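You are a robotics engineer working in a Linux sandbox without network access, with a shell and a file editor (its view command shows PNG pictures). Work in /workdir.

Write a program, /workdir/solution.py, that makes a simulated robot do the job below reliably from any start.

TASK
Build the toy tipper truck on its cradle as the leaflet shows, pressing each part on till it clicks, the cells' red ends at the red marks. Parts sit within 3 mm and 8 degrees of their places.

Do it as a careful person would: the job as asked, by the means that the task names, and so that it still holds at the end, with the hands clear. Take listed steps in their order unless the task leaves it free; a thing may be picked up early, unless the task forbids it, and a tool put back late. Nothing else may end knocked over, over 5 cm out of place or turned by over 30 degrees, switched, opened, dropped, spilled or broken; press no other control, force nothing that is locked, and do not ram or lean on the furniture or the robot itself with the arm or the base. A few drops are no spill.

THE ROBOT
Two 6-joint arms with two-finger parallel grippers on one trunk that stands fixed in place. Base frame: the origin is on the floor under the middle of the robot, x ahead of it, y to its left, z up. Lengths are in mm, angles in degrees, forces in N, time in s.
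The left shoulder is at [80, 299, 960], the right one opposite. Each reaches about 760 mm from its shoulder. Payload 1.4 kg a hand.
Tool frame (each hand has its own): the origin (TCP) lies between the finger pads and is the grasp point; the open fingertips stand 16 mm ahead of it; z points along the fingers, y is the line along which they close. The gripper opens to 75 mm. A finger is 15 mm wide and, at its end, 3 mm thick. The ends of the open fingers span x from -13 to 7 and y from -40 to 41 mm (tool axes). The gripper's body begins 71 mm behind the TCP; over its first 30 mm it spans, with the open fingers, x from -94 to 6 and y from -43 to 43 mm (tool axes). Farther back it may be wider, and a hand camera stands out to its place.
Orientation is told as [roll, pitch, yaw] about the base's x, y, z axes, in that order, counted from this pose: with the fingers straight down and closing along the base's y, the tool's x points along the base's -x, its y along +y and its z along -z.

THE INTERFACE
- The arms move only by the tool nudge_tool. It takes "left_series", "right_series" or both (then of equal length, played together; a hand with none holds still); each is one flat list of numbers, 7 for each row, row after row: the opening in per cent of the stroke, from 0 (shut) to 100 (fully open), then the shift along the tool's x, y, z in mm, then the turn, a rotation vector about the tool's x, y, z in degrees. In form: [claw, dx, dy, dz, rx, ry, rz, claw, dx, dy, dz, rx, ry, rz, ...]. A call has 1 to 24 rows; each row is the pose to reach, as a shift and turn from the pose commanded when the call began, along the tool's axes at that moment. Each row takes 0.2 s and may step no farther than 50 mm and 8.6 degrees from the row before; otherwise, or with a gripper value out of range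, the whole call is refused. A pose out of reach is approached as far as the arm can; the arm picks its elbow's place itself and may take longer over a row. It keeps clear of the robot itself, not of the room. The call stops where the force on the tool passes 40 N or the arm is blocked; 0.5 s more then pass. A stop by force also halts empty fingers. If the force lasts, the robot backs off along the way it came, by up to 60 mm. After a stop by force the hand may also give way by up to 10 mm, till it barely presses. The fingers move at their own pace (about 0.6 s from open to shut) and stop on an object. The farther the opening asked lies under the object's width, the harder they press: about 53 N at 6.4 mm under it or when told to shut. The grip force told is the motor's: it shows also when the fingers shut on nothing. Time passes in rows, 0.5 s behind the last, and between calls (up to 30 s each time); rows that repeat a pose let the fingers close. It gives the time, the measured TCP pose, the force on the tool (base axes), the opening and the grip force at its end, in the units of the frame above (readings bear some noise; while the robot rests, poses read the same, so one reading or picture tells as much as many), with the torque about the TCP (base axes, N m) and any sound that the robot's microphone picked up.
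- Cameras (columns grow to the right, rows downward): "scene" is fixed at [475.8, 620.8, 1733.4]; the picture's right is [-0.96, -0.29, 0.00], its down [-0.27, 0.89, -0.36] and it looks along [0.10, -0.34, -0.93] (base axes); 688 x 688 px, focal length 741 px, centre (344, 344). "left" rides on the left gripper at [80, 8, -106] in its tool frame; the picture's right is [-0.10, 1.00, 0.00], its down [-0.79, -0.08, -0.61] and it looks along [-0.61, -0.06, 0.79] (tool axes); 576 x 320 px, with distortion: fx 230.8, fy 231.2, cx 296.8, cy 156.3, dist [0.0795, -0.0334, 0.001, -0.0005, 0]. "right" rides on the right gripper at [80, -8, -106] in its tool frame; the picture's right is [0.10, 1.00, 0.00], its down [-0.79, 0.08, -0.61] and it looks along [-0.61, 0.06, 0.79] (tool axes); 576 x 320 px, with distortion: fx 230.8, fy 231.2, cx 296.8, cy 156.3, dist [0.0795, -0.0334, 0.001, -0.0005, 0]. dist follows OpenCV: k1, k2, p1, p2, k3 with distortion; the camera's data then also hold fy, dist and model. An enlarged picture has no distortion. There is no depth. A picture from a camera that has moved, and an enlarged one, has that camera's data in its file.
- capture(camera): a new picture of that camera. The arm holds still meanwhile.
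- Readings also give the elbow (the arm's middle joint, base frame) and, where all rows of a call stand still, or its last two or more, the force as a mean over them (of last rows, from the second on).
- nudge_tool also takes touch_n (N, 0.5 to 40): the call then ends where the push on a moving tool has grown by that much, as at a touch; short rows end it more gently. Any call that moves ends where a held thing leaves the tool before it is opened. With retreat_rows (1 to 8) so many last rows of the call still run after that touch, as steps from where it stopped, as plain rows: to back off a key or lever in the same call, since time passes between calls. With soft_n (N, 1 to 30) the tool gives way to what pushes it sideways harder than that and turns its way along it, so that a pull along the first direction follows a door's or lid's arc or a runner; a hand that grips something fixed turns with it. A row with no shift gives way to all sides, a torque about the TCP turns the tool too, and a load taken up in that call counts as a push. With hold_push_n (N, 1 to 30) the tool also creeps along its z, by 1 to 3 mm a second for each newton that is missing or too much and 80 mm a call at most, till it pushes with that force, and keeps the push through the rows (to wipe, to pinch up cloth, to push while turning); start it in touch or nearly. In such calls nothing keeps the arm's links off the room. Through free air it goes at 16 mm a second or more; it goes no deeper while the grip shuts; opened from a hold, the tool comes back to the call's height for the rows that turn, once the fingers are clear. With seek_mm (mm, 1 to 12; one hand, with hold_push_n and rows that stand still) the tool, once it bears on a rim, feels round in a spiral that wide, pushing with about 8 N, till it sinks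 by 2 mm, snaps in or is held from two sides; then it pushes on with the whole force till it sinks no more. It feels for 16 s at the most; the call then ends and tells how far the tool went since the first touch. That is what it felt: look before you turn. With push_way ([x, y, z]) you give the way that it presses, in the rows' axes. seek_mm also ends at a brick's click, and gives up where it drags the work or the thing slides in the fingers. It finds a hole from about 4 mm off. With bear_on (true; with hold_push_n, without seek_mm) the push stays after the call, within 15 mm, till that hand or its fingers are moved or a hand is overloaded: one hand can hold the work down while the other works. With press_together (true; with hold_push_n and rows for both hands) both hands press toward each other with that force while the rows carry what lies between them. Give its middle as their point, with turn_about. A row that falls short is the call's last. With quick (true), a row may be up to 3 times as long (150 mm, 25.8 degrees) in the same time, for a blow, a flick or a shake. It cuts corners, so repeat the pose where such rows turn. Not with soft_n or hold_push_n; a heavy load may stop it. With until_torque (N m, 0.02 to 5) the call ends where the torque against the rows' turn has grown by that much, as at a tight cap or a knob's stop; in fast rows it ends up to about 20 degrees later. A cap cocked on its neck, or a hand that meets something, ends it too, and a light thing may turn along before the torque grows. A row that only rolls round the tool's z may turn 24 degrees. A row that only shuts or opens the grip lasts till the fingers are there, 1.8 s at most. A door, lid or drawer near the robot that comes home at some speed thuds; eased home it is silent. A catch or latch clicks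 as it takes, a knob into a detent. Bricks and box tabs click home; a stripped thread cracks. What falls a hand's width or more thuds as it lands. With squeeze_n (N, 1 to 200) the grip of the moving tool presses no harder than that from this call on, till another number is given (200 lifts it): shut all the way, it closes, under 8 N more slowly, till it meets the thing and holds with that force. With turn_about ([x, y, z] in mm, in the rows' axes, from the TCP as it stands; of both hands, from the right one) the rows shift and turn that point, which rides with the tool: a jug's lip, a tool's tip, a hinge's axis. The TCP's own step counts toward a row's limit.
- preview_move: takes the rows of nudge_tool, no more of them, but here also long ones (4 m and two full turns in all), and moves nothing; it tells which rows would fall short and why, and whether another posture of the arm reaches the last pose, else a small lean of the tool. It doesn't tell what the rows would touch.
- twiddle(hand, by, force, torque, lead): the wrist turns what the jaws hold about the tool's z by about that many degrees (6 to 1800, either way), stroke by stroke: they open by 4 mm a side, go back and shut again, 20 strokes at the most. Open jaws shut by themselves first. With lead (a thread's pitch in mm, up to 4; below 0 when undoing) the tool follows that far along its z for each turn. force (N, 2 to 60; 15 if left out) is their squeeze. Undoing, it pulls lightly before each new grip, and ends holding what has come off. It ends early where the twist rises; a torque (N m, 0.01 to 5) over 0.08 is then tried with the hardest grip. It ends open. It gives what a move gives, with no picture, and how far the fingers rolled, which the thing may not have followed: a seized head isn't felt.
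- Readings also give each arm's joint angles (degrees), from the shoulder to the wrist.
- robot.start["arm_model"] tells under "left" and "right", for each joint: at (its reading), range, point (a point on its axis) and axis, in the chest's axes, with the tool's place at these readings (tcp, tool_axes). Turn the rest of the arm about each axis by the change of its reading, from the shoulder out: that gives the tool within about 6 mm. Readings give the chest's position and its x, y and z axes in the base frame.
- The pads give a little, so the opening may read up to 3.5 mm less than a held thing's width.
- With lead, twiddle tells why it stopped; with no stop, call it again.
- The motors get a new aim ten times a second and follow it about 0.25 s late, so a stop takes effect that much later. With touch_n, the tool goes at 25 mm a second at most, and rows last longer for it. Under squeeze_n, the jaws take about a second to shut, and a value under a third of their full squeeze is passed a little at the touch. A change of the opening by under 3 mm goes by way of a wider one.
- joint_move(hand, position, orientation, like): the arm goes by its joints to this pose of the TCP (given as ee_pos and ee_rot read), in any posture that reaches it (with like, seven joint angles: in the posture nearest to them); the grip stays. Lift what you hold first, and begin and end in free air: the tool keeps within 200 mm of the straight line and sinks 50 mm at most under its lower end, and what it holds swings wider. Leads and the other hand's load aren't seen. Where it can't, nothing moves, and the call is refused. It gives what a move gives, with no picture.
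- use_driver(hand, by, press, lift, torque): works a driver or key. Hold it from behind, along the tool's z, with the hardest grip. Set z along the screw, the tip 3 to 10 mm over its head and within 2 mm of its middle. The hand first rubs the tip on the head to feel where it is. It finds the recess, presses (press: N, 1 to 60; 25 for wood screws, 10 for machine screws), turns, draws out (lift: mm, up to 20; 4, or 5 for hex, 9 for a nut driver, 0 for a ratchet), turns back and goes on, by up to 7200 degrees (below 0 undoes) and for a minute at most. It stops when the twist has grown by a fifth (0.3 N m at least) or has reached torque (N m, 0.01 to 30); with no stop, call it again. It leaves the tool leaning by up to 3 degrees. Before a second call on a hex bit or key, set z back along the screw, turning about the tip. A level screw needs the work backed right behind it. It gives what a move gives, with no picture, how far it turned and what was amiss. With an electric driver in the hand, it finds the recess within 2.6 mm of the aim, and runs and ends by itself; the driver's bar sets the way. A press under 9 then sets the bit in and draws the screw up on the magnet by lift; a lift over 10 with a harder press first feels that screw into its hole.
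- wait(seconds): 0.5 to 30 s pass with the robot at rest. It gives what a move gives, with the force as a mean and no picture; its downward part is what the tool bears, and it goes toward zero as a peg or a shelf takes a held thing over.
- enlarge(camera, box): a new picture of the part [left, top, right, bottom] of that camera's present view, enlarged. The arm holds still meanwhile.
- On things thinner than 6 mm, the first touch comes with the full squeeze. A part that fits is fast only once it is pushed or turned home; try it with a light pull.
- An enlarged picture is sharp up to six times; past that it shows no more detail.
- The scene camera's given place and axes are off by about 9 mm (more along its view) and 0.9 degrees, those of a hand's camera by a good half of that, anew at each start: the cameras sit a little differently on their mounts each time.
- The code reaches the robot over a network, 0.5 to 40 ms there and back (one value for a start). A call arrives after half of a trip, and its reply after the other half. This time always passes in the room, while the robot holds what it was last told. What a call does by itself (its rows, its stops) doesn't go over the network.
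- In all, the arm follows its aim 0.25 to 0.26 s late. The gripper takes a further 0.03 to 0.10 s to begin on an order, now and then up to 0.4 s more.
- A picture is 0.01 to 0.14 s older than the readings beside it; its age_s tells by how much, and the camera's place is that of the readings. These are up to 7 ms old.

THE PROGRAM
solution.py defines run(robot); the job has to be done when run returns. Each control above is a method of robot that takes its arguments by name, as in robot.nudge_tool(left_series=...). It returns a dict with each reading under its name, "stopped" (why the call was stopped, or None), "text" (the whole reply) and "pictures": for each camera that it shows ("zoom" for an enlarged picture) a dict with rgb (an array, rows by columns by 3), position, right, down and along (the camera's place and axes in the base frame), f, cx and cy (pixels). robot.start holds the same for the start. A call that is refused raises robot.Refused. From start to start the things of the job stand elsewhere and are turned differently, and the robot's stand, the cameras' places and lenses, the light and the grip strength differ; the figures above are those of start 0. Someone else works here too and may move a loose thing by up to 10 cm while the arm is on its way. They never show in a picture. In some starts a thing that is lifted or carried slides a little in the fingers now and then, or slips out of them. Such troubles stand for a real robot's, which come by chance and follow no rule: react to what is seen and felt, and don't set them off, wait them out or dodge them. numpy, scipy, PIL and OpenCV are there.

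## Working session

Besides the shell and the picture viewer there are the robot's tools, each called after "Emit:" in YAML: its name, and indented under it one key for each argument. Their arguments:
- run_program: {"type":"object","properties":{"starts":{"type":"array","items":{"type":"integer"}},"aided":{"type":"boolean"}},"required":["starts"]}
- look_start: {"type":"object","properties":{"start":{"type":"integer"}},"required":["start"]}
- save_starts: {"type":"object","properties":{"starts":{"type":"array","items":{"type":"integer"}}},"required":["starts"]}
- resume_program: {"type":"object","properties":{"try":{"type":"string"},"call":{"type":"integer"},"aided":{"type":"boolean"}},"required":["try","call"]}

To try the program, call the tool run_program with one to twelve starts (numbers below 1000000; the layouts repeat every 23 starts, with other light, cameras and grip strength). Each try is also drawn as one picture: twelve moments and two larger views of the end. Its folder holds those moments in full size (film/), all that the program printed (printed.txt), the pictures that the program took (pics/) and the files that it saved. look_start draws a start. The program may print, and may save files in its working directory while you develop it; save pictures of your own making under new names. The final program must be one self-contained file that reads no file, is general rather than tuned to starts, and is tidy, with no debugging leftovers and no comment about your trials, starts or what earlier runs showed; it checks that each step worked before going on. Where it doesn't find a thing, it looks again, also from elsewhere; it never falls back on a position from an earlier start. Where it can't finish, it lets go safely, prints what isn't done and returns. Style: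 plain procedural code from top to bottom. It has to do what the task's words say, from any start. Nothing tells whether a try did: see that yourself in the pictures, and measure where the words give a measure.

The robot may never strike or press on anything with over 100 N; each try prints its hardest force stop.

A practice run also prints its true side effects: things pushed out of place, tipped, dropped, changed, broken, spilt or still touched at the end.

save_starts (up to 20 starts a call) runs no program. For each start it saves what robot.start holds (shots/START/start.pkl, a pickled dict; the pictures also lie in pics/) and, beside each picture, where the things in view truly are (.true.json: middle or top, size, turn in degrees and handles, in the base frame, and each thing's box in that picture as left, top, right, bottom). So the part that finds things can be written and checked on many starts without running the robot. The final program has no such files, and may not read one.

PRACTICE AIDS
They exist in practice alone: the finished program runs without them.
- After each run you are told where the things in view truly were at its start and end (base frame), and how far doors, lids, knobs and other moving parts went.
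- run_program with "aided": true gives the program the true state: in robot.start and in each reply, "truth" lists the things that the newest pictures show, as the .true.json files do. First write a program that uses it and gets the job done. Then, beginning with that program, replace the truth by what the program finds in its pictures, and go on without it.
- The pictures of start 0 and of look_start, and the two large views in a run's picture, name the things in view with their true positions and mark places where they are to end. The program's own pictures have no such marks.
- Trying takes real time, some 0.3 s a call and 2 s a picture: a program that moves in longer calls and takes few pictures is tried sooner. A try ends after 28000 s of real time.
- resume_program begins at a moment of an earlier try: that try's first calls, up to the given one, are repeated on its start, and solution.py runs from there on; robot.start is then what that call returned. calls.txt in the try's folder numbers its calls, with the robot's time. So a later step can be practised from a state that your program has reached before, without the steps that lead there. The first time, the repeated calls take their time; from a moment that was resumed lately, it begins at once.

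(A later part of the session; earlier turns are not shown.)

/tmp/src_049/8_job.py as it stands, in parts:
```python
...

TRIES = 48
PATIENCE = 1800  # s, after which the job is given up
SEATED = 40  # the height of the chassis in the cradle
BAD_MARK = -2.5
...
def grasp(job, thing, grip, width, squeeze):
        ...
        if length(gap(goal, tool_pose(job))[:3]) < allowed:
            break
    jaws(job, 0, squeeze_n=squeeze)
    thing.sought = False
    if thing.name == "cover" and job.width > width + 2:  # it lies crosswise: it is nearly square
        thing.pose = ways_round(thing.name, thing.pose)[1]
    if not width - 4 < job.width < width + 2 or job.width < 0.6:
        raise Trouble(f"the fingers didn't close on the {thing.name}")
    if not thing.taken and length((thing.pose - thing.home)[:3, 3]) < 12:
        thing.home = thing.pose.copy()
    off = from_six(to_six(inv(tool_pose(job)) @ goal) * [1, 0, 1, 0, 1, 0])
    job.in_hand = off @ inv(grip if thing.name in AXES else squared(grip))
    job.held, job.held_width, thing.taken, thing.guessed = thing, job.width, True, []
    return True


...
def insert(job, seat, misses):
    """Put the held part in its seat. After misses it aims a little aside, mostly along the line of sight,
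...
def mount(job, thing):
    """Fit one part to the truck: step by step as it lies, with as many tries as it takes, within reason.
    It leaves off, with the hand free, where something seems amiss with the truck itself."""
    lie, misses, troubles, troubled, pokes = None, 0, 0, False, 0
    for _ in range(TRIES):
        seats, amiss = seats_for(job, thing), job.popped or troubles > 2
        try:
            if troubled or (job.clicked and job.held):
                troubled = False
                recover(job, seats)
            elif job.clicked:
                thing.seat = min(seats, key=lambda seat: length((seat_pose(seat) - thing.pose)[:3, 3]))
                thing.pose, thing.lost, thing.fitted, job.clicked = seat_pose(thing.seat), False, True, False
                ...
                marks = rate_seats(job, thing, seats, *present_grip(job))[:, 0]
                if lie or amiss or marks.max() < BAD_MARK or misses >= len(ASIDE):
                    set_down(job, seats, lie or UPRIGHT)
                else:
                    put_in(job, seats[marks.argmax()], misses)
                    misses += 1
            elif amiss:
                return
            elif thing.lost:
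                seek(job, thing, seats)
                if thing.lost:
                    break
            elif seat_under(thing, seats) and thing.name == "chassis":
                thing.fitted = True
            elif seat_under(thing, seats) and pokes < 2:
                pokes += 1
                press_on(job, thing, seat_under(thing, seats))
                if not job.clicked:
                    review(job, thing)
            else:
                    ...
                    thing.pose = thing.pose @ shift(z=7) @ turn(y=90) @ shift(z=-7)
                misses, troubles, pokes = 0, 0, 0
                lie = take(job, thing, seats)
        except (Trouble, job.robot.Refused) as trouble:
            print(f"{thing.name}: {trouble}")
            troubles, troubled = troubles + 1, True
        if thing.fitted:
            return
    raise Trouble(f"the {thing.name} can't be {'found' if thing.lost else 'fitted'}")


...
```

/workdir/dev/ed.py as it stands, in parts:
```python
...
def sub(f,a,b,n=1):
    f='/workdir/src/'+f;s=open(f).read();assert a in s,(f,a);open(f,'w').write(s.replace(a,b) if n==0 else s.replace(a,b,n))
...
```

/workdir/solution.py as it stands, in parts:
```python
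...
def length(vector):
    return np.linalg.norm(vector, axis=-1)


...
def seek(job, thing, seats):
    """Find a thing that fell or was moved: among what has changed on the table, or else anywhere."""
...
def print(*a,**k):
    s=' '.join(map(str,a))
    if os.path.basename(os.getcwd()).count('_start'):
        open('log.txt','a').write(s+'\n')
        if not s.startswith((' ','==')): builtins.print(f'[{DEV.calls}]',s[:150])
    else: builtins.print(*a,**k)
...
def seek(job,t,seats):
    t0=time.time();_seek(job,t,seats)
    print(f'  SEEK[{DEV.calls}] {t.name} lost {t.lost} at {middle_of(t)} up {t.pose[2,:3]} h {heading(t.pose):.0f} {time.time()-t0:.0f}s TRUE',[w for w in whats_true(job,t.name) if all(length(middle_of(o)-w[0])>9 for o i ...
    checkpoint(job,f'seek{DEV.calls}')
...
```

```bash
cd /workdir; cat src/6_plan.py src/7_survey.py; cat /tmp/t3.py
```

```text
# ---------------------------------------------------------------- keeping clear

TIP, ROOT = finger_solids(0)[:2]
FINGER_SKIN = np.vstack([skin([TIP, np.maximum(ROOT, [6, -99, -99])], 3), skin([ROOT], 7),
                         skin(carriage_solids(0)[:1], 14)])
BODY_SKIN = skin([BODY, box(-80, -10, -35, 35, -200, -120)], 16)
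CAMERA_SKIN = skin([box(-13, 13, -13, 13, -27, 0)], 7)
TABLE = np.array([(0, 0, 1, 0)])
LEAFLET = np.array([(0, -0.866, 0.5, 54), (1, 0, 0, -225)])  # it leans behind one plane and ends at the other


def hand_skin(job, width):
    finger = FINGER_SKIN + [0, width / 2, 0]
    return np.vstack([finger, finger * [1, -1, 1], BODY_SKIN, apply(job.eye, CAMERA_SKIN)])


def clearance(tools, points, things, most=20, fixed=(TABLE, LEAFLET)):
    """For each tool pose, how far points that ride on the tool keep from table, leaflet and things."""
    least = np.full(len(tools), float(most))
    for planes in fixed:
        local = planes @ tools
        least = np.minimum(least, ((local[..., :3] @ points.T).min(2) + local[..., 3]).max(1))
    for thing in things:
        form = KINDS[thing.name].form
        middle = (form.corners.min(0) + form.corners.max(0)) / 2
        radius = length(form.corners - middle).max() + most
        poses = inv(thing.pose) @ tools
        centres = apply(inv(poses), [middle])[:, 0]
        squares = (centres ** 2).sum(1)[:, None] - 2 * centres @ points.T + (points ** 2).sum(1)
        pose, point = np.nonzero(squares < radius ** 2)
        local = np.einsum("nij,nj->ni", poses[pose, :3, :3], points[point]) + poses[pose, :3, 3]
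        np.minimum.at(least, pose, distance(local, form, most))
    return least


def raised(job, joints, height):
    """Joint angles that have the tool higher, and leaning more if they must."""
    tool = tool_pose(job, joints)
    axis = np.cross(tool[:3, 3] - shoulder(job), [0, 0, 1])
    for lean in (0, 6, 12, 20, 30):
        goal = from_six(np.r_[tool[:3, 3] + [0, 0, height], lean * axis / length(axis)]) @ shift(*-tool[:3, 3]) @ tool
        higher, room = reach(job, goal, joints)
        if room > 1 and higher[2] > min(joints[2] - 2, straightest(job) + 6):
            return higher
    return joints - [0, height / 9, 0, 0, 0, 0]


def travel(job, goal):
    """Go to joint angles, by as low a way as keeps the hand and what it holds clear of everything."""
    points = hand_skin(job, job.width)
    if job.held:
        points = np.vstack([points, apply(job.in_hand, KINDS[job.held.name].skin)])
    heights = (0, 30, 60, 100, 150)
    ups, downs = ([raised(job, joints, h) if h else joints for h in heights] for joints in (job.joints, goal))
    ways = []
    for up, down in sorted(np.ndindex(5, 5), key=sum):
        corners = [job.joints, ups[up], downs[down], goal]
        legs = [np.linspace(a, b, int(length((b - a) * [10, 9, 7, 4, 4, 2]) / 18) + 2)[1:]
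                for a, b in zip(corners, corners[1:]) if abs(a - b).max() > 0.01]
        tools = tool_pose(job, np.vstack([job.joints] + legs))
        clear = clearance(tools, points, others(job, job.held))
        wanted = np.min([clear[k] - 3 + 0.2 * length((tools - tools[k])[:, :3, 3]) for k in (0, -1)], 0).clip(max=16)
        ways.append(((clear - wanted).min(), legs))
        if ways[-1][0] >= 0:
            break
    for leg in max(ways, key=lambda way: way[0])[1]:
        follow(job, np.vstack([leg[1:-1:2], leg[-1]]))
    jump(job, job.joints)


def approach(job, goal, offset):
    """Travel to a tool pose shifted by an offset, or by as much of it as the arm reaches."""
    travel(job, line(job, shift(*offset) @ goal, goal, None, 2)[0])


def hover(job, anchor, azimuth, tilt):
    """Travel to a hand pose, or to one as much nearer to the shoulder and as much turned away from it
    as the joints need to keep well off their ends."""
    toward, aslant = shoulder(job) - anchor, wrap(bearing(job, anchor) - azimuth)
    goals = np.array([hand_pose(anchor + nearer * toward, azimuth + share * aslant, tilt)
                      for share in (0, 0.25, 0.5, 1) for nearer in np.arange(0, 0.2, 0.02)])
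    travel(job, joints_for(job, goals[reach(job, goals)[1].clip(max=20).argmax()]))


def hand_pose(anchor, azimuth, tilt, roll=0):
    """The tool pose that has the fingertips' lower corner at the anchor. The fingers lean from straight down
    by tilt toward the azimuth, and that plane is rolled about the azimuth's line."""
    return shift(*anchor) @ turn(z=azimuth) @ turn(x=roll) @ turn(y=180 - tilt) @ shift(-6.5, 0, -16)


def grips(name, far=False):
    """Ways to hold a kind of thing: the tool's poses in its frame, the widths between the pads and demerits.
    With far, also those that reach farthest and serve only to fetch it nearer."""
    def ways(width, anchors, azimuths, tilts, best, twist=0, roll=0, demerit=0.0):
        return [(turn(z=azimuth) @ hand_pose((-back, side, height), twist, tilt, roll), width,
                 demerit + abs(tilt - best) / 25 + (twist + roll) / 20 + k / 5)
                for k, (back, side, height) in enumerate(anchors) for azimuth in azimuths for tilt in tilts]

    if name == "chassis":
        found = (ways(54, [(50, 0, 8)], [180], range(10, 55, 4), 24)
                 + ways(54, [(10, 0, 6)], [0], range(0, 49, 4), 20, demerit=1))
    elif name == "axle":
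        found = ways(30, [(6, 0, 8.5)], [0, 180], range(20, 53, 4), 28)
    elif name == "gearbox":
        found = (ways(26, [(-1, 0, 12.5), (3, 0, 12.5)], [180], range(0, 57, 4), 36)
                 + ways(26, [(6, 0, 12.5)], [0], range(0, 49, 4), 20))
    elif name == "cell":
        found = ways(14, [(5, 0, -3.5)], [0, 180], range(-12, 49, 4), 24)
    elif name == "cover":
        found = ways(54, [(6, 0, 9)], [0, 180], range(10, 59, 4), 30)
    elif name == "wheel":
        found = (ways(44, [(4, 0, -5), (0, 0, -5), (-3, 0, -5)], [90, -90], range(16, 53, 4), 30)
                 + ways(44, [(-5.5, 0, -5), (-5.5, 0, -4), (-5.5, 0, -3)], [-90], range(40, 61, 2), 40, demerit=0.6)
                 + ways(44, [(-7, 0, -3)], [-90], range(54, 61, 2), 40, demerit=1.2))
    elif name == "cab":
        found = (ways(52, [(4, 0, 30)], [180, 0], range(10, 67, 4), 34)
                 + ways(52, [(16, 0, 30)], [180], range(50, 67, 2), 34))
    elif name == "bed":
        found = ways(58, [(0, 0, 14), (20, 0, 16), (40, 0, 22)], [180], range(10, 63, 4), 34)
        found += far * ways(3, [(39, 27.5, 33)], [180], range(40, 69, 2), 40, demerit=1)
        for twist in far * (0, 6, 12, 18, 24):
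            found += ways(3, [(6, twist / 7 - 59.5, 33)], [90], range(40, 69, 2), 40, twist=twist, demerit=1)
    else:
        found = ways(16, [(3, 0, 4)], range(-45, 46, 15), range(12, 53, 4), 28)
        for roll, back, height in far * ((0, 3, 6), (0, 0, 7.5), (12, 0, 7.5), (18, 0, 7.5), (24, 0, 7.5), (29, 0, 8)):
            found += ways(16, [(back, 0, height)], [-0.8 * roll], np.arange(50, 59, 0.5), 28,
                          roll=roll, demerit=1 - back / 5)
    return [np.array(column) for column in zip(*found)]


def grips_all_round(name, pose):
    """Ways to hold a thing that lies anyhow, told as by grips: from all sides that have the fingers point down."""
    spins = range(-60, 91, 30) if on_end(name, pose) else [0]
    found = []
    for axis, width, place in HANDLES[name]:
        for spin, sense, depth in product(spins, (0, 180), (5, 1) if name in AXES else (5, 1, -3.5)):
            handle = spun(name, spin) @ shift(*place) @ turn(z=sense + 90 * (axis == 0))
            ways = (handle @ turn(y=angle) @ shift(z=depth - 16) for angle in range(0, 360, 3))
            found += [(way, width, (5 - depth) / 6 + abs(spin) / 200) for way in ways
                      if -0.68 < -(pose @ way)[2, 0] < 0.82 and (pose @ way)[2, 2] < -0.56]
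    return [np.array(column) for column in zip(*found)]


def squared(grip):
    """A grip as it is once the pads have turned flat faces square to themselves."""
    pad, across = apply(grip, [3, 0, 10]), grip[:3, 1]
    return shift(*pad) @ from_six(np.r_[0, 0, 0, np.degrees(np.cross(across, across.round()))]) @ shift(*-pad) @ grip


def rate(job, thing, tools, widths, spare, way=DOWN, force=0, lane=None):
    """A mark in mm for how well the hand can hold a thing at these tool poses, having come along a lane
    and at last along a way."""
    lane = way if lane is None else lane
    joints, room = reach(job, tools)
    for k in np.flatnonzero(room > 0) if force else ():
        pushing = joints[k] + push_lead(job, joints[k], force * way)
        room[k] = min(room[k], (pushing - job.arm.limits[0]).min(), (job.arm.limits[1] - pushing).min())
    before, room_before = reach(job, shift(*-18 * way) @ tools, joints)
    bend, least_bend = (angles[:, 2] - straightest(job) for angles in (joints, np.minimum(joints, before)))
    marks = np.min([room, room_before + 3, 0.5 + least_bend / 10, 3 + least_bend / 2], 0).clip(max=8)
    if force:
        marks = np.minimum(marks, bend / 2 - 3 if lane[2] == way[2] else least_bend / 3 - 3)
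    for width in set(widths):
        points = hand_skin(job, min(width + spare, STROKE))
        for back in (0 * way, 8 * way, 8 * way + 6 * lane):
            some = np.flatnonzero((widths == width) & (marks > -4))
            clear = clearance(shift(*-back) @ tools[some], points, others(job, thing), 8)
            marks[some] = np.minimum(marks[some], clear)
    return marks


def rate_swing(job, thing, poses):
    """A mark for grips that meet a flat face askew: the thing swings square as the fingers close."""
    swings = np.array([pose @ inv(squared(pose)) for pose in poses])
    angles = length(to_six(swings)[:, 3:])
    free = clearance(thing.pose @ swings, KINDS[thing.name].skin, others(job, thing), 20, []) - 14
    return np.where((angles > 1) & (thing.name not in AXES), np.minimum(free, 3 - angles / 16), 8)


def merit(*marks):
    """One figure for several marks: the least counts most, and little is gained past 3 mm."""
    return np.minimum(np.min(np.broadcast_arrays(*marks), 0), 3) + 0.05 * sum(marks)


def seat_pose(seat, offset=np.eye(4)):
    """Where a part is to be; an offset is taken about its origin, along the axes of what it sits on."""
    return seat.on.pose @ shift(*seat.place) @ offset @ seat.turned


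def release_pose(seat):
    """Where the hand takes a part before it lets go."""
    return seat_pose(seat, seat.entry[-1][0])


def rate_seats(job, thing, seats, poses, widths):
    """A mark for each seat and each grip."""
    return np.array([rate(job, thing, release_pose(seat) @ poses, widths, 1 if seat.tight else 3, seat.way, seat.most,
                          seat.lane) - seat.demerit for seat in seats])


def table_room(job, tools, widths):
    """How far the hand keeps from the table at tool poses."""
    return clearance(tools, hand_skin(job, min(widths.max() + 12, STROKE)), [], 8, [TABLE])


def resting_places(job, thing, lie):
    """Free places to set a thing down in a lie, and their demerits: spots on the table where parts lay,
    and the holders of its kind."""
    known = [other for other in job.things if other.name in PARTS and other.home is not None]
    spots = [middle_of(new_thing(other.name, other.home))[:2] for other in known if not KINDS[other.name].rest]
    spots.sort(key=lambda spot: length(spot - shoulder(job)[:2]))
    places = [shift(*spot) @ turn(z=angle) @ lying(thing.name, lie)
              for spot, angle in product(spots[:4], range(0, 360, 12))]
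    held = KINDS[thing.name].rest and lie == UPRIGHT
    holders = [other.home @ turn(z=angle) for other in known for angle in (0, 180) if held and other.name == thing.name]
    demerits = np.r_[np.full(len(places), 2.0 * bool(held)), np.zeros(len(holders))]
    places = np.array(places + holders)
    obstacles = [other for other in others(job, thing) if other.name != "holder" or not held]
    free = clearance(places, KINDS[thing.name].skin, obstacles, 12, [LEAFLET])
    return places[free >= free.max() - 3], demerits[free >= free.max() - 3]


def onward(job, thing, seats, lie):
    """The grips that take a thing on from a lie, as grips tells them, and marks for them where they lead:
    at a seat, or on the table in a better lie."""
    if lie == UPRIGHT:
        poses, widths, demerits = grips(thing.name)
        return poses, widths, demerits, rate_seats(job, thing, seats, poses, widths).max(0)
    poses, widths, demerits = grips_all_round(thing.name, lying(thing.name, lie))
    marks = np.max([table_room(job, lying(thing.name, better) @ poses, widths)
                    for better in better_lies(thing.name, lie)], 0)
    return poses, widths, demerits, np.minimum(marks, table_room(job, lying(thing.name, lie) @ poses, widths))


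def staging(job, thing, seats, lie, poses, widths):
    """For each of these grips, the merit and the pose of the best place to set the thing down in a lie,
    from where it can be taken on."""
    next_poses, next_widths, demerits, marks = onward(job, thing, seats, lie)
    places, drawbacks = resting_places(job, thing, lie)
    again = np.max([merit(rate(job, thing, places @ next_poses[k], next_widths[[k] * len(places)], 12), marks[k])
                    - demerits[k] for k in np.argsort(demerits - merit(marks))[:4]], 0) - drawbacks
    places, again = (values[np.argsort(-again)[:480 // len(poses)]] for values in (places, again))
    merits = np.array([again + merit(rate(job, thing, places @ pose, np.full(len(places), width), 12))
                       for pose, width in zip(poses, widths)])
    return merits.max(1), places[merits.argmax(1)]


def out_of_reach(job, thing):
    """Whether it is the beacon, standing so far off that only the fingertips get to it."""
    far = length((thing.pose[:3, 3] - shoulder(job))[:2]) > 640
    return far and thing.name == "beacon" and lie_of(thing) == UPRIGHT


def choose_grip(job, thing, seats):
    """The best grip for a thing where it lies, and its width. Unless it serves at a seat, also the lie
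    in which it is to set the thing down first."""
    lie, spare = lie_of(thing), 14 if thing.name == "cover" else 8  # a touch on its rim would tip the cover over
    here = np.array([-99])
    if lie == UPRIGHT:
        poses, widths, demerits, seated = onward(job, thing, seats, lie)
        here = rate(job, thing, thing.pose @ poses, widths, spare)
        direct = merit(here, seated) - demerits
        best = direct.argmax()
        good = thing.taken or direct[best] > (merit(8, seated) - demerits).max() - 2
        if good and here[best] > 0.5 and seated[best] > min(0.5, seated.max() - 1):
            return poses[best], widths[best], None
        poses, widths, demerits = grips(thing.name, far=True)
        here = np.minimum(rate(job, thing, thing.pose @ poses, widths, spare), rate_swing(job, thing, poses))
        if out_of_reach(job, thing) and here.max() > -2:
            return poses[(merit(here) - demerits).argmax()], widths[0], lie
    if here.max() < 1.5:
        more = grips_all_round(thing.name, thing.pose)
< truncated lines 273-327 >
... corners([new_thing("cradle", pose)], 40), "scene")
    sight = apply(inv(pose), view.pose[:3, 3])
    spread = np.diag([3.0, 3, 0, 0, 0, 2])
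    spread[:3, 2] = 25 * sight / length(sight)
    job.base = inv(fit([(KINDS["cradle"].form, view)], pose, spread[:, [0, 1, 2, 5]]).pose)
    job.scene = view.pose = job.base @ view.pose
    view.hand = (view.hand[0], tool_pose(job))
    balance_colours(job, view, "scene")
    job.things[0].pose, job.things[0].lost, job.things[0].fitted = np.eye(4), False, True
    jump(job, job.joints)


def ways_round(name, pose):
    """An upright pose, and those turned about the thing's middle that it may be mistaken for."""
    middle = shift(*KINDS[name].middle)
    angles = dict(cover=(0, 90), cab=(0, 90, 180, 270), wheel=(0,)).get(name, range(0, KINDS[name].period, 180))
    return [pose @ middle @ turn(z=angle) @ inv(middle) for angle in angles]


def best_way_round(view, name, pose, spread):
    """Fit a thing as it is thought to lie and turned round: the best score of edges and colours, and that pose."""
    fits = [fit([(KINDS[name].form, view)], way, spread) for way in ways_round(name, pose)]
    score, pose = best_apart([(f.share + colour_share(view, KINDS[name], f.pose), f.pose) for f in fits])[0]
    return score, right_way_round(view, pose) if name == "wheel" else pose


def facing_out(job, name, pose):
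    """A pose, spun to suit the arm if it is that of a round thing whose axis stands upright."""
    if not on_end(name, pose):
        return pose
    x, y, _ = pose[:3, HANDLES[name][0][0]]
    angle = bearing(job, pose[:3, 3]) + 90 - np.degrees(np.arctan2(y, x))
    return pose @ spun(name, angle * pose[2, AXES[name]].round())


def note_pose(job, thing, pose):
    """Take a thing as found. Where it is found first is its home."""
    thing.pose, thing.lost = facing_out(job, thing.name, pose), False
    if thing.home is None:
        thing.home = thing.pose.copy()


def spot(job, view, camera, thing):
    """Look for a lost thing in a view of the table, and make sure of it in a closer one.
    What lies half hidden behind another thing may be that thing's edges, and ranks lower."""
    places = WORK_AREA + [0, 0, KINDS[thing.name].rest]
    for other in (other for other in others(job) if other.name != "holder"):
        local, size = apply(inv(other.pose), places), KINDS[other.name]
        places = places[((local < size.low - 6) | (local > size.high + 6))[:, :2].any(1)]
    best, found = 0, None
    for _, pose in detect_upright(block(job, view, []), thing.name, places, 3):
        close = look(job, corners([new_thing(thing.name, pose)], 20), camera)
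        score, pose = best_way_round(close, thing.name, pose, (2, 2, 0, 0, 0, 3 * (KINDS[thing.name].period > 1)))
        points = apply(pose, KINDS[thing.name].skin)
        rank = score - 0.6 * (1 - len(in_sight(close, points, close.blockers)) / len(points))
        best, found = (rank, pose) if score > 1 and rank > best else (best, found)
        if best > 1.2:
            break
    if found is not None:
        note_pose(job, thing, found)


def spot_lost(job, camera="scene"):
    view = look(job, WORK_AREA, camera)
    for thing in sorted((t for t in job.things if t.lost), key=lambda t: PLAINEST_FIRST.index(t.name)):
        spot(job, view, camera, thing)


def step_aside(job):
    travel(job, FOLDED_OUTWARD)


def survey(job):
    """Find the lost things: with the scene camera, and failing that with the hand's, from several places."""
    step_aside(job)
    spot_lost(job)
    for anchor, azimuth, tilt in (((30, -190, 130), 110, 5), ((-110, -130, 130), 150, 25), ((200, -130, 130), 90, 0)):
        if any(thing.lost for thing in job.things):
            hover(job, anchor, azimuth, tilt)
            spot_lost(job, job.side)


def note_table(job, thing):
    """Keep a picture of the table with a thing blotted out, to tell later where that thing has got to.
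    For one that is lost already, an earlier picture tells more."""
    if thing.lost and job.before is not None:
        return
    view = look(job, WIDE_AREA, "scene")
    job.before = view.rgb.astype(np.float32)
    if not thing.lost:
        cv2.fillConvexPoly(job.before, cv2.convexHull(project(view, corners([thing])).astype(np.int32)), (-99,) * 3)


def changes(job, view):
    """Masks of the largest patches in which a view differs from the picture that was kept."""
    gain = np.median((view.rgb + 1.0) / (job.before.clip(0) + 1))
    difference = abs(cv2.GaussianBlur(view.rgb - gain * job.before, (0, 0), 1)).max(2)
    mask = cv2.morphologyEx(np.uint8(difference > 9 + 3 * np.median(difference)), cv2.MORPH_OPEN, np.ones((3, 3)))
    count, labels = cv2.connectedComponents(cv2.dilate(mask, np.ones((13, 13))))
    patches = [mask * (labels == label) for label in range(1, count)]
    return sorted((patch for patch in patches if patch.sum() > 30), key=lambda patch: -int(patch.sum()))[:4]


def look_at_change(job, view, patch):
    """A close view of a patch of change, with no edges but those in it."""
    pixels = np.argwhere(patch)[:, ::-1]
    rays = np.c_[(np.vstack([pixels.min(0) - 10, pixels.max(0) + 10]) - view.centre) / view.f, np.ones(2)]
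    close = look(job, apply(view.pose, 1000 * rays), "scene")
    scale = close.f / view.f
    mask = cv2.warpAffine(patch, np.c_[scale * np.eye(2), close.centre - scale * (view.centre - 0.5)], close.size)
    close.maps["change"] = mask > 0
    inside = cv2.dilate(mask, np.ones((int(6 * scale),) * 2))[cells_of(close, close.places)] > 0
    set_edges(close, close.places[inside], close.angles[inside], close.strengths[inside])
    return close


def relief(job):
    """A function that tells how high the known things reach at places on the table. Rods don't count."""
    def cells(points):
        return tuple(np.moveaxis(points[..., :2] / 2 + 350, -1, 0).astype(int).clip(0, 699))

    tops = np.zeros((700, 700))
    for other in others(job):
        points = skin(KINDS[other.name].form.solids, 1.5)
        points = apply(other.pose, points[abs(points[:, 1]) < 20] if other.name in ("axle", "gearbox") else points)
        np.maximum.at(tops, cells(points), points[:, 2])
    return lambda points: tops[cells(points)]


def come_to_rest(ground, body, places):
    """Places for the middle of a body of points, each brought to the height at which it rests on the ground."""
    return np.c_[places[:, :2], (ground(places[:, None] + 0.85 * body) - body[:, 2]).max(1)]


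def fallen_poses(view, name, ground):
    """Turns that a fallen thing may have, each with the places near a change where it would rest on the ground."""
    floor = WIDE_AREA + ground(WIDE_AREA)[:, None] * [0, 0, 1]
    area = WIDE_AREA[np.any([shows(view, "change", floor + [0, 0, height]) for height in (7, 16, 28, 44)], 0)]
    leaning = dict(cell=[(0, y) for y in range(-24, 25, 12)], wheel=[(x, 0) for x in range(0, 91, 15)], axle=[UPRIGHT])
    points = np.random.default_rng(0).permutation(KINDS[name].skin)[:200]
    for lie in leaning.get(name, [UPRIGHT] + LIES.get(name, [])):
        for angle in range(0, 1 if on_end(name, turn(*lie)) else 360, 12):
            turned = turn(z=angle) @ turn(*lie) @ shift(*-KINDS[name].middle)
            yield turned, come_to_rest(ground, apply(turned, points), area)


def levelled(thing):
    """The pose of a thing that lies flat on the table over the origin, turned nearly as this one is."""
    flat = lying(thing.name, lie_of(thing))
    return turn(z=heading(thing.pose @ inv(flat))) @ flat


def likely_poses(thing, seats, ground):
    """Where a lost thing is apt to be: in a seat, or round about under the place where it was last,
    turned as it was there or lying level."""
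    poses = [shift(*-2 * seat.way) @ seat_pose(seat) for seat in seats]
    if thing.pose is None:
        return poses
    sort, around = KINDS[thing.name], middle_of(thing) + np.mgrid[-27:28:9, -9:10:9, 0:1].reshape(3, -1).T
    for pose in (thing.pose, levelled(thing)):
        turned = shift(*-apply(pose, sort.middle)) @ pose
        poses += [shift(*place) @ turned for place in come_to_rest(ground, apply(turned, sort.skin), around)]
    return poses


def fit_fallen(job, view, name, pose, ground, spread):
    """The score and the pose of a fit that lets a thing lean. What nearly lies flat on the table is made to,
    and what leans on nothing or lies within something scores less."""
    sort = KINDS[name]
    axes = np.diag(np.array(freedom(name, 0, 7), float))
    axes[:3, :3] = pose[:3, :3].T * spread
    result = fit([(sort.form, view)], pose, axes[:, axes.any(0)], pose @ shift(*sort.middle))
    score = result.share * result.count / (result.count + 50) + 0.6 * colour_share(view, fallen(name), result.pose)
    thing = new_thing(name, result.pose)
    flat, middle = levelled(thing), middle_of(thing)
    floor = ground(middle + 0.7 * apply(flat, sort.skin)).max()
    height = floor + apply(flat, sort.middle)[2]
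    score -= 0.3 * (clearance(thing.pose[None], sort.skin, [], 0, [LEAFLET])[0] < -24)
    if floor < 8 and length(gap(thing.pose, flat)[3:]) < 9 and abs(height - middle[2]) < 10:
        sight = view.pose[:3, 3] - middle
        x, y, _ = middle + sight * (height - middle[2]) / sight[2]
        return score + 0.06, shift(x, y, floor) @ flat
    return score - 0.25 * (abs(clearance(thing.pose[None], sort.skin, others(job), 6, [LEAFLET])[0]) > 5), thing.pose


def spot_fallen(job, view, thing, ground, poses):
    """Scored poses, from the best down, for a thing that lies about at one of these in a view of a change."""
    poses = [pose for pose in poses if shows(view, "change", apply(pose, KINDS[thing.name].skin)).mean() > 0.1]
    return sorted((fit_fallen(job, view, thing.name, pose, ground, (3, 3, 1.5)) for pose in poses),
                  key=lambda result: -result[0])


def look_over(job, points):
    """Go to where the hand's camera sees the most of these points, and give its view from there."""
    middle = points.mean(0)
    ways = np.array(list(product((55, 85, 115), (-40, 0, 40), (-130, -75, -30, 0, 30), (-15, 5, 25, 45, 58))))
    tools = np.array([shift(*middle) @ turn(z=bearing(job, middle) + aside) @ hand_pose((ahead, 0, height), 0, tilt)
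                      for height, aside, ahead, tilt in ways])
    marks = rate(job, None, tools, np.full(len(tools), STROKE), 0).clip(max=4) - length(ways - [55, 0, 0, 15]) / 300
    view = make_view(job.robot.start["pictures"][job.side])
    for k in np.flatnonzero(marks > 0):
        view.pose, view.hand = tools[k] @ job.eye, (hand_shape(STROKE), tools[k])
        marks[k] += 3 * len(in_sight(view, points, block(job, view, []).blockers)) / len(points)
    jaws(job, STROKE)
    travel(job, joints_for(job, tools[marks.argmax()]))
    locate_hand(job, look(job, corners(truck(job))))
    view = look(job, np.vstack([points + way for way in 20 * np.vstack([np.eye(3), -np.eye(3)])]))
    view.maps["change"] = np.ones(view.rgb.shape[:2], bool)
    return view


def make_sure(job, close, thing, ground, guesses):
    """The best score and pose for a thing by both cameras, once the scene camera has made its guesses.
    A place where the hand has reached for it in vain scores less."""
    points = KINDS[thing.name].skin[::5]
    view = look_over(job, np.vstack([apply(pose, points) for _, pose in guesses[:8]]))
    more = detect(view, fallen(thing.name), fallen_poses(close, thing.name, ground), 8, 0.3)
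    results = []
    for score, pose in guesses[:8] + spot_fallen(job, close, thing, ground, more)[:6]:
        second, seen = fit_fallen(job, view, thing.name, pose, ground, (4, 4, 4))
        shown = len(in_sight(view, apply(pose, points), view.blockers)) / len(points)
        score += 0.15 * (not thing.taken and pose[2, 2] > 0.95)
        score -= 0.15 * sum(length(apply(pose - other, KINDS[thing.name].middle)) < 8 for other in thing.guessed)
        results.append((score + second, seen, view) if second > 0.6
                       else (score + 0.6 - shown * (0.6 - second), pose, close))
    score, pose, view = max(results, key=lambda result: result[0])
    return score, right_way_round(view, pose) if thing.name == "wheel" else pose


def seek(job, thing, seats):
    """Find a thing that fell or was moved: among what has changed on the table, or else anywhere."""
    step_aside(job)
    view, ground, finds = look(job, WIDE_AREA, "scene"), relief(job), []
    for patch in changes(job, view):
        close = look_at_change(job, view, patch)
        if len(close.places) > 30:
            poses = detect(close, fallen(thing.name), fallen_poses(close, thing.name, ground), 10, 0.3)
            guesses = spot_fallen(job, close, thing, ground, poses + likely_poses(thing, seats, ground))
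            finds += [(close, guesses)] * bool(guesses and guesses[0][0] > 0.55)
    best, found = 1.3, None
    for close, guesses in sorted(finds, key=lambda find: -find[1][0][0]):
        if best < 1.75:
            score, pose = make_sure(job, close, thing, ground, guesses)
            best, found = (score, pose) if score > best else (best, found)
    if found is None:
        return survey(job)
    note_pose(job, thing, found)
    thing.sought, thing.guessed = True, thing.guessed + [thing.pose.copy()]


def find_hand(job):
    """Learn how the hand truly stands by looking at the cradle from several sides."""
    job.errors, job.doubt, seen = np.zeros(18), first_doubt(job), 0
    for anchor, azimuth, tilt in (((40, -80, 150), 115, 15), ((40, -30, 100), 75, 40),
                                  ((0, -10, 110), 110, 25), ((-15, -5, 110), 180, 35)):
        hover(job, anchor, azimuth, tilt)
        view = look(job, corners(truck(job), 10 if seen else 60))
        if locate_hand(job, view):
            if not seen and len(truck(job)) == 1:
                balance_colours(job, view, job.side)
            seen += 1
    if seen < 2:
        raise Trouble("the hand's camera doesn't see the cradle")
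exec(open('/workdir/dev/pv.py').read())
job=load2('048_start312/ck_cab1.pkl')
t=[t for t in job.things if t.name=='bed'][0]
def travel(job,q): job.joints=q;print('  travel',gdesc(tool_pose(job)),q)
def jaws(*a,**k): pass
class Done(Exception): pass
def look(job,p,c=None):
    view = make_view(job.robot.start["pictures"][job.side]);view.pose=tool_pose(job)@job.eye;view.hand=(hand_shape(75),tool_pose(job))
    print('  shown',len(in_sight(view,PTS,block(job,view,[t]).blockers))/len(PTS));raise Done
for x,y,h in ((-292,-30,3),(-287,-18,-8),(-330,30,0),(-300,-120,0)):
    t.pose=shift(x,y)@turn(z=h);t.lost=True;PTS=apply(t.pose,KINDS['bed'].skin[::5]);t0=time.time();print(x,y,length((t.pose[:3,3]-shoulder(job))[:2]))
    try: look_over(job,PTS)
    except Done: pass
    except Trouble as e: print('  ',e)
    t.lost=False;t.sought=True
    try: g,w,lie=choose_grip(job,t,seats_for(job,t));print('  ',gdesc(g),w,lie,rate(job,t,(t.pose@g)[None],np.array([w]),8),time.time()-t0)
    except Trouble as e: print('  ',e)
```

```bash
cd /workdir; sed -i 's/^PATIENCE = 1800/PATIENCE = 1500/' src/8_job.py; python3 build.py; grep -n PATIENCE solution.py; sed -n '/CK gearbox1/,/CK seek264/p' runs/049_start326/log.txt | cut -c1-170 | head -50; sed -n '/^def choose_grip/,/^def /p' src/6_plan.py; grep -v "^  o[0-9]" runs/049_start328/log.txt | sed -n '/CK cab1/,$p' | cut -c1-170 | head -24; ls runs/049_start328/*.pkl | tail -22; ls runs/049_start326 | head -40
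```

```text
1632:PATIENCE = 1500  # s, after which the job is given up
2070:            elif job.reply["clock"] > PATIENCE:
== CK gearbox1 call 199 clock 287.1 real 709
  o085 within share 0.47 n 2186 d [-0.7 -1.9  4.5 -0.1  0.2  0.3] 0.9s
  o086 within share 0.47 n 2192 d [-0.9 -2.3  5.4 -0.1  0.5  0.4] 0.7s
 pose_askew[203] no 
 choose_grip[204] cell at [ 173.1 -161.8   12.5] h 0 up [0. 0. 1.]: N [ 5.  -0.  -3.5] az 180 tilt 48 lie None 
  o087 locate share 0.74 n 147 d [ 7.9 20.6  6.1  0.  -0.3 -0.1] 0.3s
 grasp[209] False width 29.9  15s
 choose_grip[209] cell at [ 181.1 -141.2   12.5] h -0 up [0. 0. 1.]: N [ 5.  -0.  -3.5] az 180 tilt 16 lie (0, 0) 
  o088 locate share 0.74 n 127 d [-11.3  -4.    4.8   0.    0.   -0.1] 0.3s
  o089 locate share 0.67 n 133 d [ 0.2 -0.3  2.9  0.   0.  -0.2] 0.4s
 grasp[219] True width 12.9 in hand [ 0.5  0.  -0.1 -0.   0.1 -0. ] q [ 22.9  31.6 114.1  34.4 104.7  65.6] 27s
  o090 locate share 0.79 n 140 d [-0.1  0.2  0.3  0.   0.1 -0.2] 0.1s
  o091 locate share 0.81 n 141 d [ 0.3  0.2  0.7  0.1 -0.1 -0.3] 0.2s
  o092 locate share 0.81 n 140 d [ 0.1  0.   0.1  0.  -0.1 -0.1] 0.1s
  o093 locate share 0.82 n 142 d [ 0.5  0.   0.4  0.1 -0.3 -0.2] 0.2s
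 go_in[228] off [-0.5 -0.4  3.6] 
 press[229] F [ 0.  0. -2.] off [-0.5 -0.5  3.4 -0.3  0.   0. ] 
 let_go[232] opening 27 
 lower_to[232] [ 173.1 -161.8   12.5   -0.     0.     0.1] 31s
 set_down[232] (0, 0) tool N [ 176.5 -161.9   54.5] az -179 tilt 16 41s
 choose_grip[232] cell at [ 173.1 -161.8   12.5] h 0 up [0. 0. 1.]: N [ 5.  -0.  -3.5] az 180 tilt 48 lie None 
  o094 locate share 0.76 n 147 d [10.5  3.4  5.8  0.  -0.2  0.4] 0.3s
  [239] heard: thud
  o095 locate share 0.24 n 137 d [-5.3  0.8 -0.5  0.   0.3 -1.1] 0.4s
cell: the cell isn't where it was
 changes [963, 497, 238]
 spot_fallen[248] ['0.51 [ 173. -180.   22.] [0.4 0.  0.9]', '0.51 [ 168. -179.   17.] [-0.2 -0.   1. ]']
 spot cell 1.67 [ 179.2 -108.2] h 0
  SEEK[264] cell lost False at [ 179.2 -108.2   12.5] up [0. 0. 1.] h 0 90s TRUE []
== CK seek264 call 264 clock 382.3 real 934
def choose_grip(job, thing, seats):
    """The best grip for a thing where it lies, and its width. Unless it serves at a seat, also the lie
    in which it is to set the thing down first."""
    lie, spare = lie_of(thing), 14 if thing.name == "cover" else 8  # a touch on its rim would tip the cover over
    here = np.array([-99])
    if lie == UPRIGHT:
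        poses, widths, demerits, seated = onward(job, thing, seats, lie)
        here = rate(job, thing, thing.pose @ poses, widths, spare)
        direct = merit(here, seated) - demerits
        best = direct.argmax()
        good = thing.taken or direct[best] > (merit(8, seated) - demerits).max() - 2
        if good and here[best] > 0.5 and seated[best] > min(0.5, seated.max() - 1):
            return poses[best], widths[best], None
        poses, widths, demerits = grips(thing.name, far=True)
        here = np.minimum(rate(job, thing, thing.pose @ poses, widths, spare), rate_swing(job, thing, poses))
        if out_of_reach(job, thing) and here.max() > -2:
            return poses[(merit(here) - demerits).argmax()], widths[0], lie
    if here.max() < 1.5:
        more = grips_all_round(thing.name, thing.pose)
        marks = rate(job, None, thing.pose @ more[0], more[1], spare)
        if lie != UPRIGHT or marks.max() > here.max() + 0.7:
            (poses, widths, demerits), here = more, marks
    for aim in better_lies(thing.name, lie) + [lie]:
        marks = np.minimum(here, table_room(job, lying(thing.name, aim) @ poses, widths))
        if marks.max() > (-5 if aim == lie else 1):
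            some = np.flatnonzero(marks > min(marks.max() - 0.7, 3))
            some = some[np.argsort(demerits[some], kind="stable")][:48]
            some = some[::len(some) // 12 + 1]
            later = staging(job, thing, seats, aim, poses[some], widths[some])[0]
            best = some[(merit(here[some]) - 0.5 * demerits[some] + later).argmax()]
            if aim == lie or later.max() > 1.5:
                return poses[best], widths[best], aim
    thing.lost = True  # it may not lie as it seems to
    raise Trouble(f"the hand can't get at the {thing.name}")


== CK cab1 call 555 clock 832.0 real 1801
 pose_askew[559] no 
 choose_grip[560] bed at [-253.2   10.5   20.9] h -5 up [0. 0. 1.]: N [56.1 -6.  33. ] az 114 tilt 62 lie (0, 0) 
bed: the bed isn't where it was
 changes [13352, 611, 397, 158]
 spot_fallen[573] ['1.04 [-297.   75.   21.] [0. 0. 1.]', '0.86 [-293.   70.   30.] [-0.2  0.  -1. ]']
 look_over N [-195.5  -24.8   77.6] az 135 tilt 58
 spot_fallen[582] ['1.05 [-297.   75.   21.] [0. 0. 1.]', '0.99 [-297.   75.   21.] [0. 0. 1.]']
 make_sure[582] 1.99 [-298.   74.   21.] up [0. 0. 1.] 34s
  SEEK[582] bed lost False at [-297.8   74.    20.9] up [0. 0. 1.] h 1 100s TRUE []
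== CK seek582 call 582 clock 896.2 real 1935
bed: the hand can't get at the bed
 changes [13356, 936, 423, 234]
 spot_fallen[590] ['1.07 [-297.   75.   21.] [0. 0. 1.]', '1.07 [-297.   75.   21.] [0. 0. 1.]']
 look_over N [-195.3  -13.3   70.7] az 135 tilt 58
 spot_fallen[599] ['1.06 [-297.   75.   21.] [0. 0. 1.]', '1.00 [-297.   75.   21.] [0. 0. 1.]']
 make_sure[599] 1.87 [-299.   74.   21.] up [0. 0. 1.] 26s
  SEEK[599] bed lost False at [-299.3   73.5   20.9] up [0. 0. 1.] h -0 81s TRUE []
== CK seek599 call 599 clock 950.1 real 2030
bed: the hand can't get at the bed
 changes [13347, 1453, 383, 293]
 spot_fallen[607] ['1.07 [-297.   75.   21.] [0. 0. 1.]', '1.07 [-297.   75.   21.] [0. 0. 1.]']
 look_over N [-199.   -14.6   73.1] az 135 tilt 58
 spot_fallen[616] ['1.06 [-297.   75.   21.] [0. 0. 1.]', '0.85 [-299.   75.   21.] [0. 0. 1.]']
runs/049_start328/ck_bed0_756.pkl
runs/049_start328/ck_cab1.pkl
runs/049_start328/ck_cell1.pkl
runs/049_start328/ck_cell2.pkl
runs/049_start328/ck_chassis1.pkl
runs/049_start328/ck_cover1.pkl
runs/049_start328/ck_gearbox1.pkl
runs/049_start328/ck_ready.pkl
runs/049_start328/ck_seek582.pkl
runs/049_start328/ck_seek599.pkl
runs/049_start328/ck_seek616.pkl
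runs/049_start328/ck_seek633.pkl
runs/049_start328/ck_seek650.pkl
runs/049_start328/ck_seek672.pkl
runs/049_start328/ck_seek693.pkl
runs/049_start328/ck_seek714.pkl
runs/049_start328/ck_seek735.pkl
runs/049_start328/ck_seek756.pkl
runs/049_start328/ck_wheel1.pkl
runs/049_start328/ck_wheel2.pkl
runs/049_start328/ck_wheel3.pkl
runs/049_start328/ck_wheel4.pkl
calls.txt
ch0247.jpg
ch0342.jpg
ch0369.jpg
ch0398.jpg
ch0427.jpg
ch0456.jpg
ch0485.jpg
ch0514.jpg
ch0543.jpg
ch0571.jpg
ch0600.jpg
ch0628.jpg
ch0658.jpg
ch0687.jpg
ch0715.jpg
ch0744.jpg
ch0772.jpg
ck_axle1.pkl
ck_cell1.pkl
ck_cell1_794.pkl
ck_chassis1.pkl
ck_gearbox1.pkl
ck_ready.pkl
ck_seek264.pkl
ck_seek362.pkl
ck_seek391.pkl
ck_seek420.pkl
ck_seek449.pkl
ck_seek478.pkl
ck_seek507.pkl
ck_seek536.pkl
ck_seek564.pkl
ck_seek593.pkl
ck_seek621.pkl
ck_seek651.pkl
ck_seek680.pkl
ck_seek708.pkl
ck_seek737.pkl
ck_seek765.pkl
```

```bash
cd /workdir; python3 - <<'E'
import sys
sys.path.insert(0,'/workdir/dev')
from ed import *
sub('8_job.py','''    if not thing.taken and length((thing.pose - thing.home)[:3, 3]) < 12:
''','''    if not thing.taken and length((thing.pose - thing.home)[:3, 3]) < 30:  # its holder may have shifted with it
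''')
sub('8_job.py','''    lie, misses, troubles, troubled, pokes = None, 0, 0, False, 0
''','''    lie, misses, troubles, troubled, pokes, searches = None, 0, 0, False, 0, 0
''')
sub('8_job.py','''            elif job.reply["clock"] > PATIENCE:
''','''            elif job.reply["clock"] > PATIENCE or (thing.lost and searches >= SEARCHES):
''')
sub('8_job.py','''            elif thing.lost:
                seek(job, thing, seats)
''','''            elif thing.lost:
                searches += 1
                seek(job, thing, seats)
''')
sub('8_job.py','''TRIES = 48
''','''TRIES = 48
SEARCHES = 8
''')
sub('8_job.py','''can't be {'found' if thing.lost else 'fitted'}")''','''can't be {'found or reached' if thing.lost else 'fitted'}")''')
E
python3 build.py; awk 'length>120' solution.py; python3 -c "import solution; print(solution.PATIENCE, solution.SEARCHES)"; python3 -m pyflakes solution.py 2>&1 | head; diff -r /tmp/src_049 src; grep -nE "open\(|pickle|truth|imwrite|np\.save|np\.load|print\(" solution.py; wc -l solution.py; cp solution.py /tmp/solution_050.py
```

```text
1500 8
python3.13: No module named pyflakes
diff -r /tmp/src_049/8_job.py src/8_job.py
4c4,5
< PATIENCE = 1800  # s, after which the job is given up
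---
> SEARCHES = 8
> PATIENCE = 1500  # s, after which the job is given up
121c122
<     if not thing.taken and length((thing.pose - thing.home)[:3, 3]) < 12:
---
>     if not thing.taken and length((thing.pose - thing.home)[:3, 3]) < 30:  # its holder may have shifted with it
432c433
<     lie, misses, troubles, troubled, pokes = None, 0, 0, False, 0
---
>     lie, misses, troubles, troubled, pokes, searches = None, 0, 0, False, 0, 0
442c443
<             elif job.reply["clock"] > PATIENCE:
---
>             elif job.reply["clock"] > PATIENCE or (thing.lost and searches >= SEARCHES):
453a455
>                 searches += 1
474c476
<     raise Trouble(f"the {thing.name} can't be {'found' if thing.lost else 'fitted'}")
---
>     raise Trouble(f"the {thing.name} can't be {'found or reached' if thing.lost else 'fitted'}")
2052:            print(trouble)
2100:            print(f"{thing.name}: {trouble}")
2270:            print(trouble)
2272:    print("Not fitted: " + ", ".join(left) if left else "The truck is built.")
2272 solution.py
```

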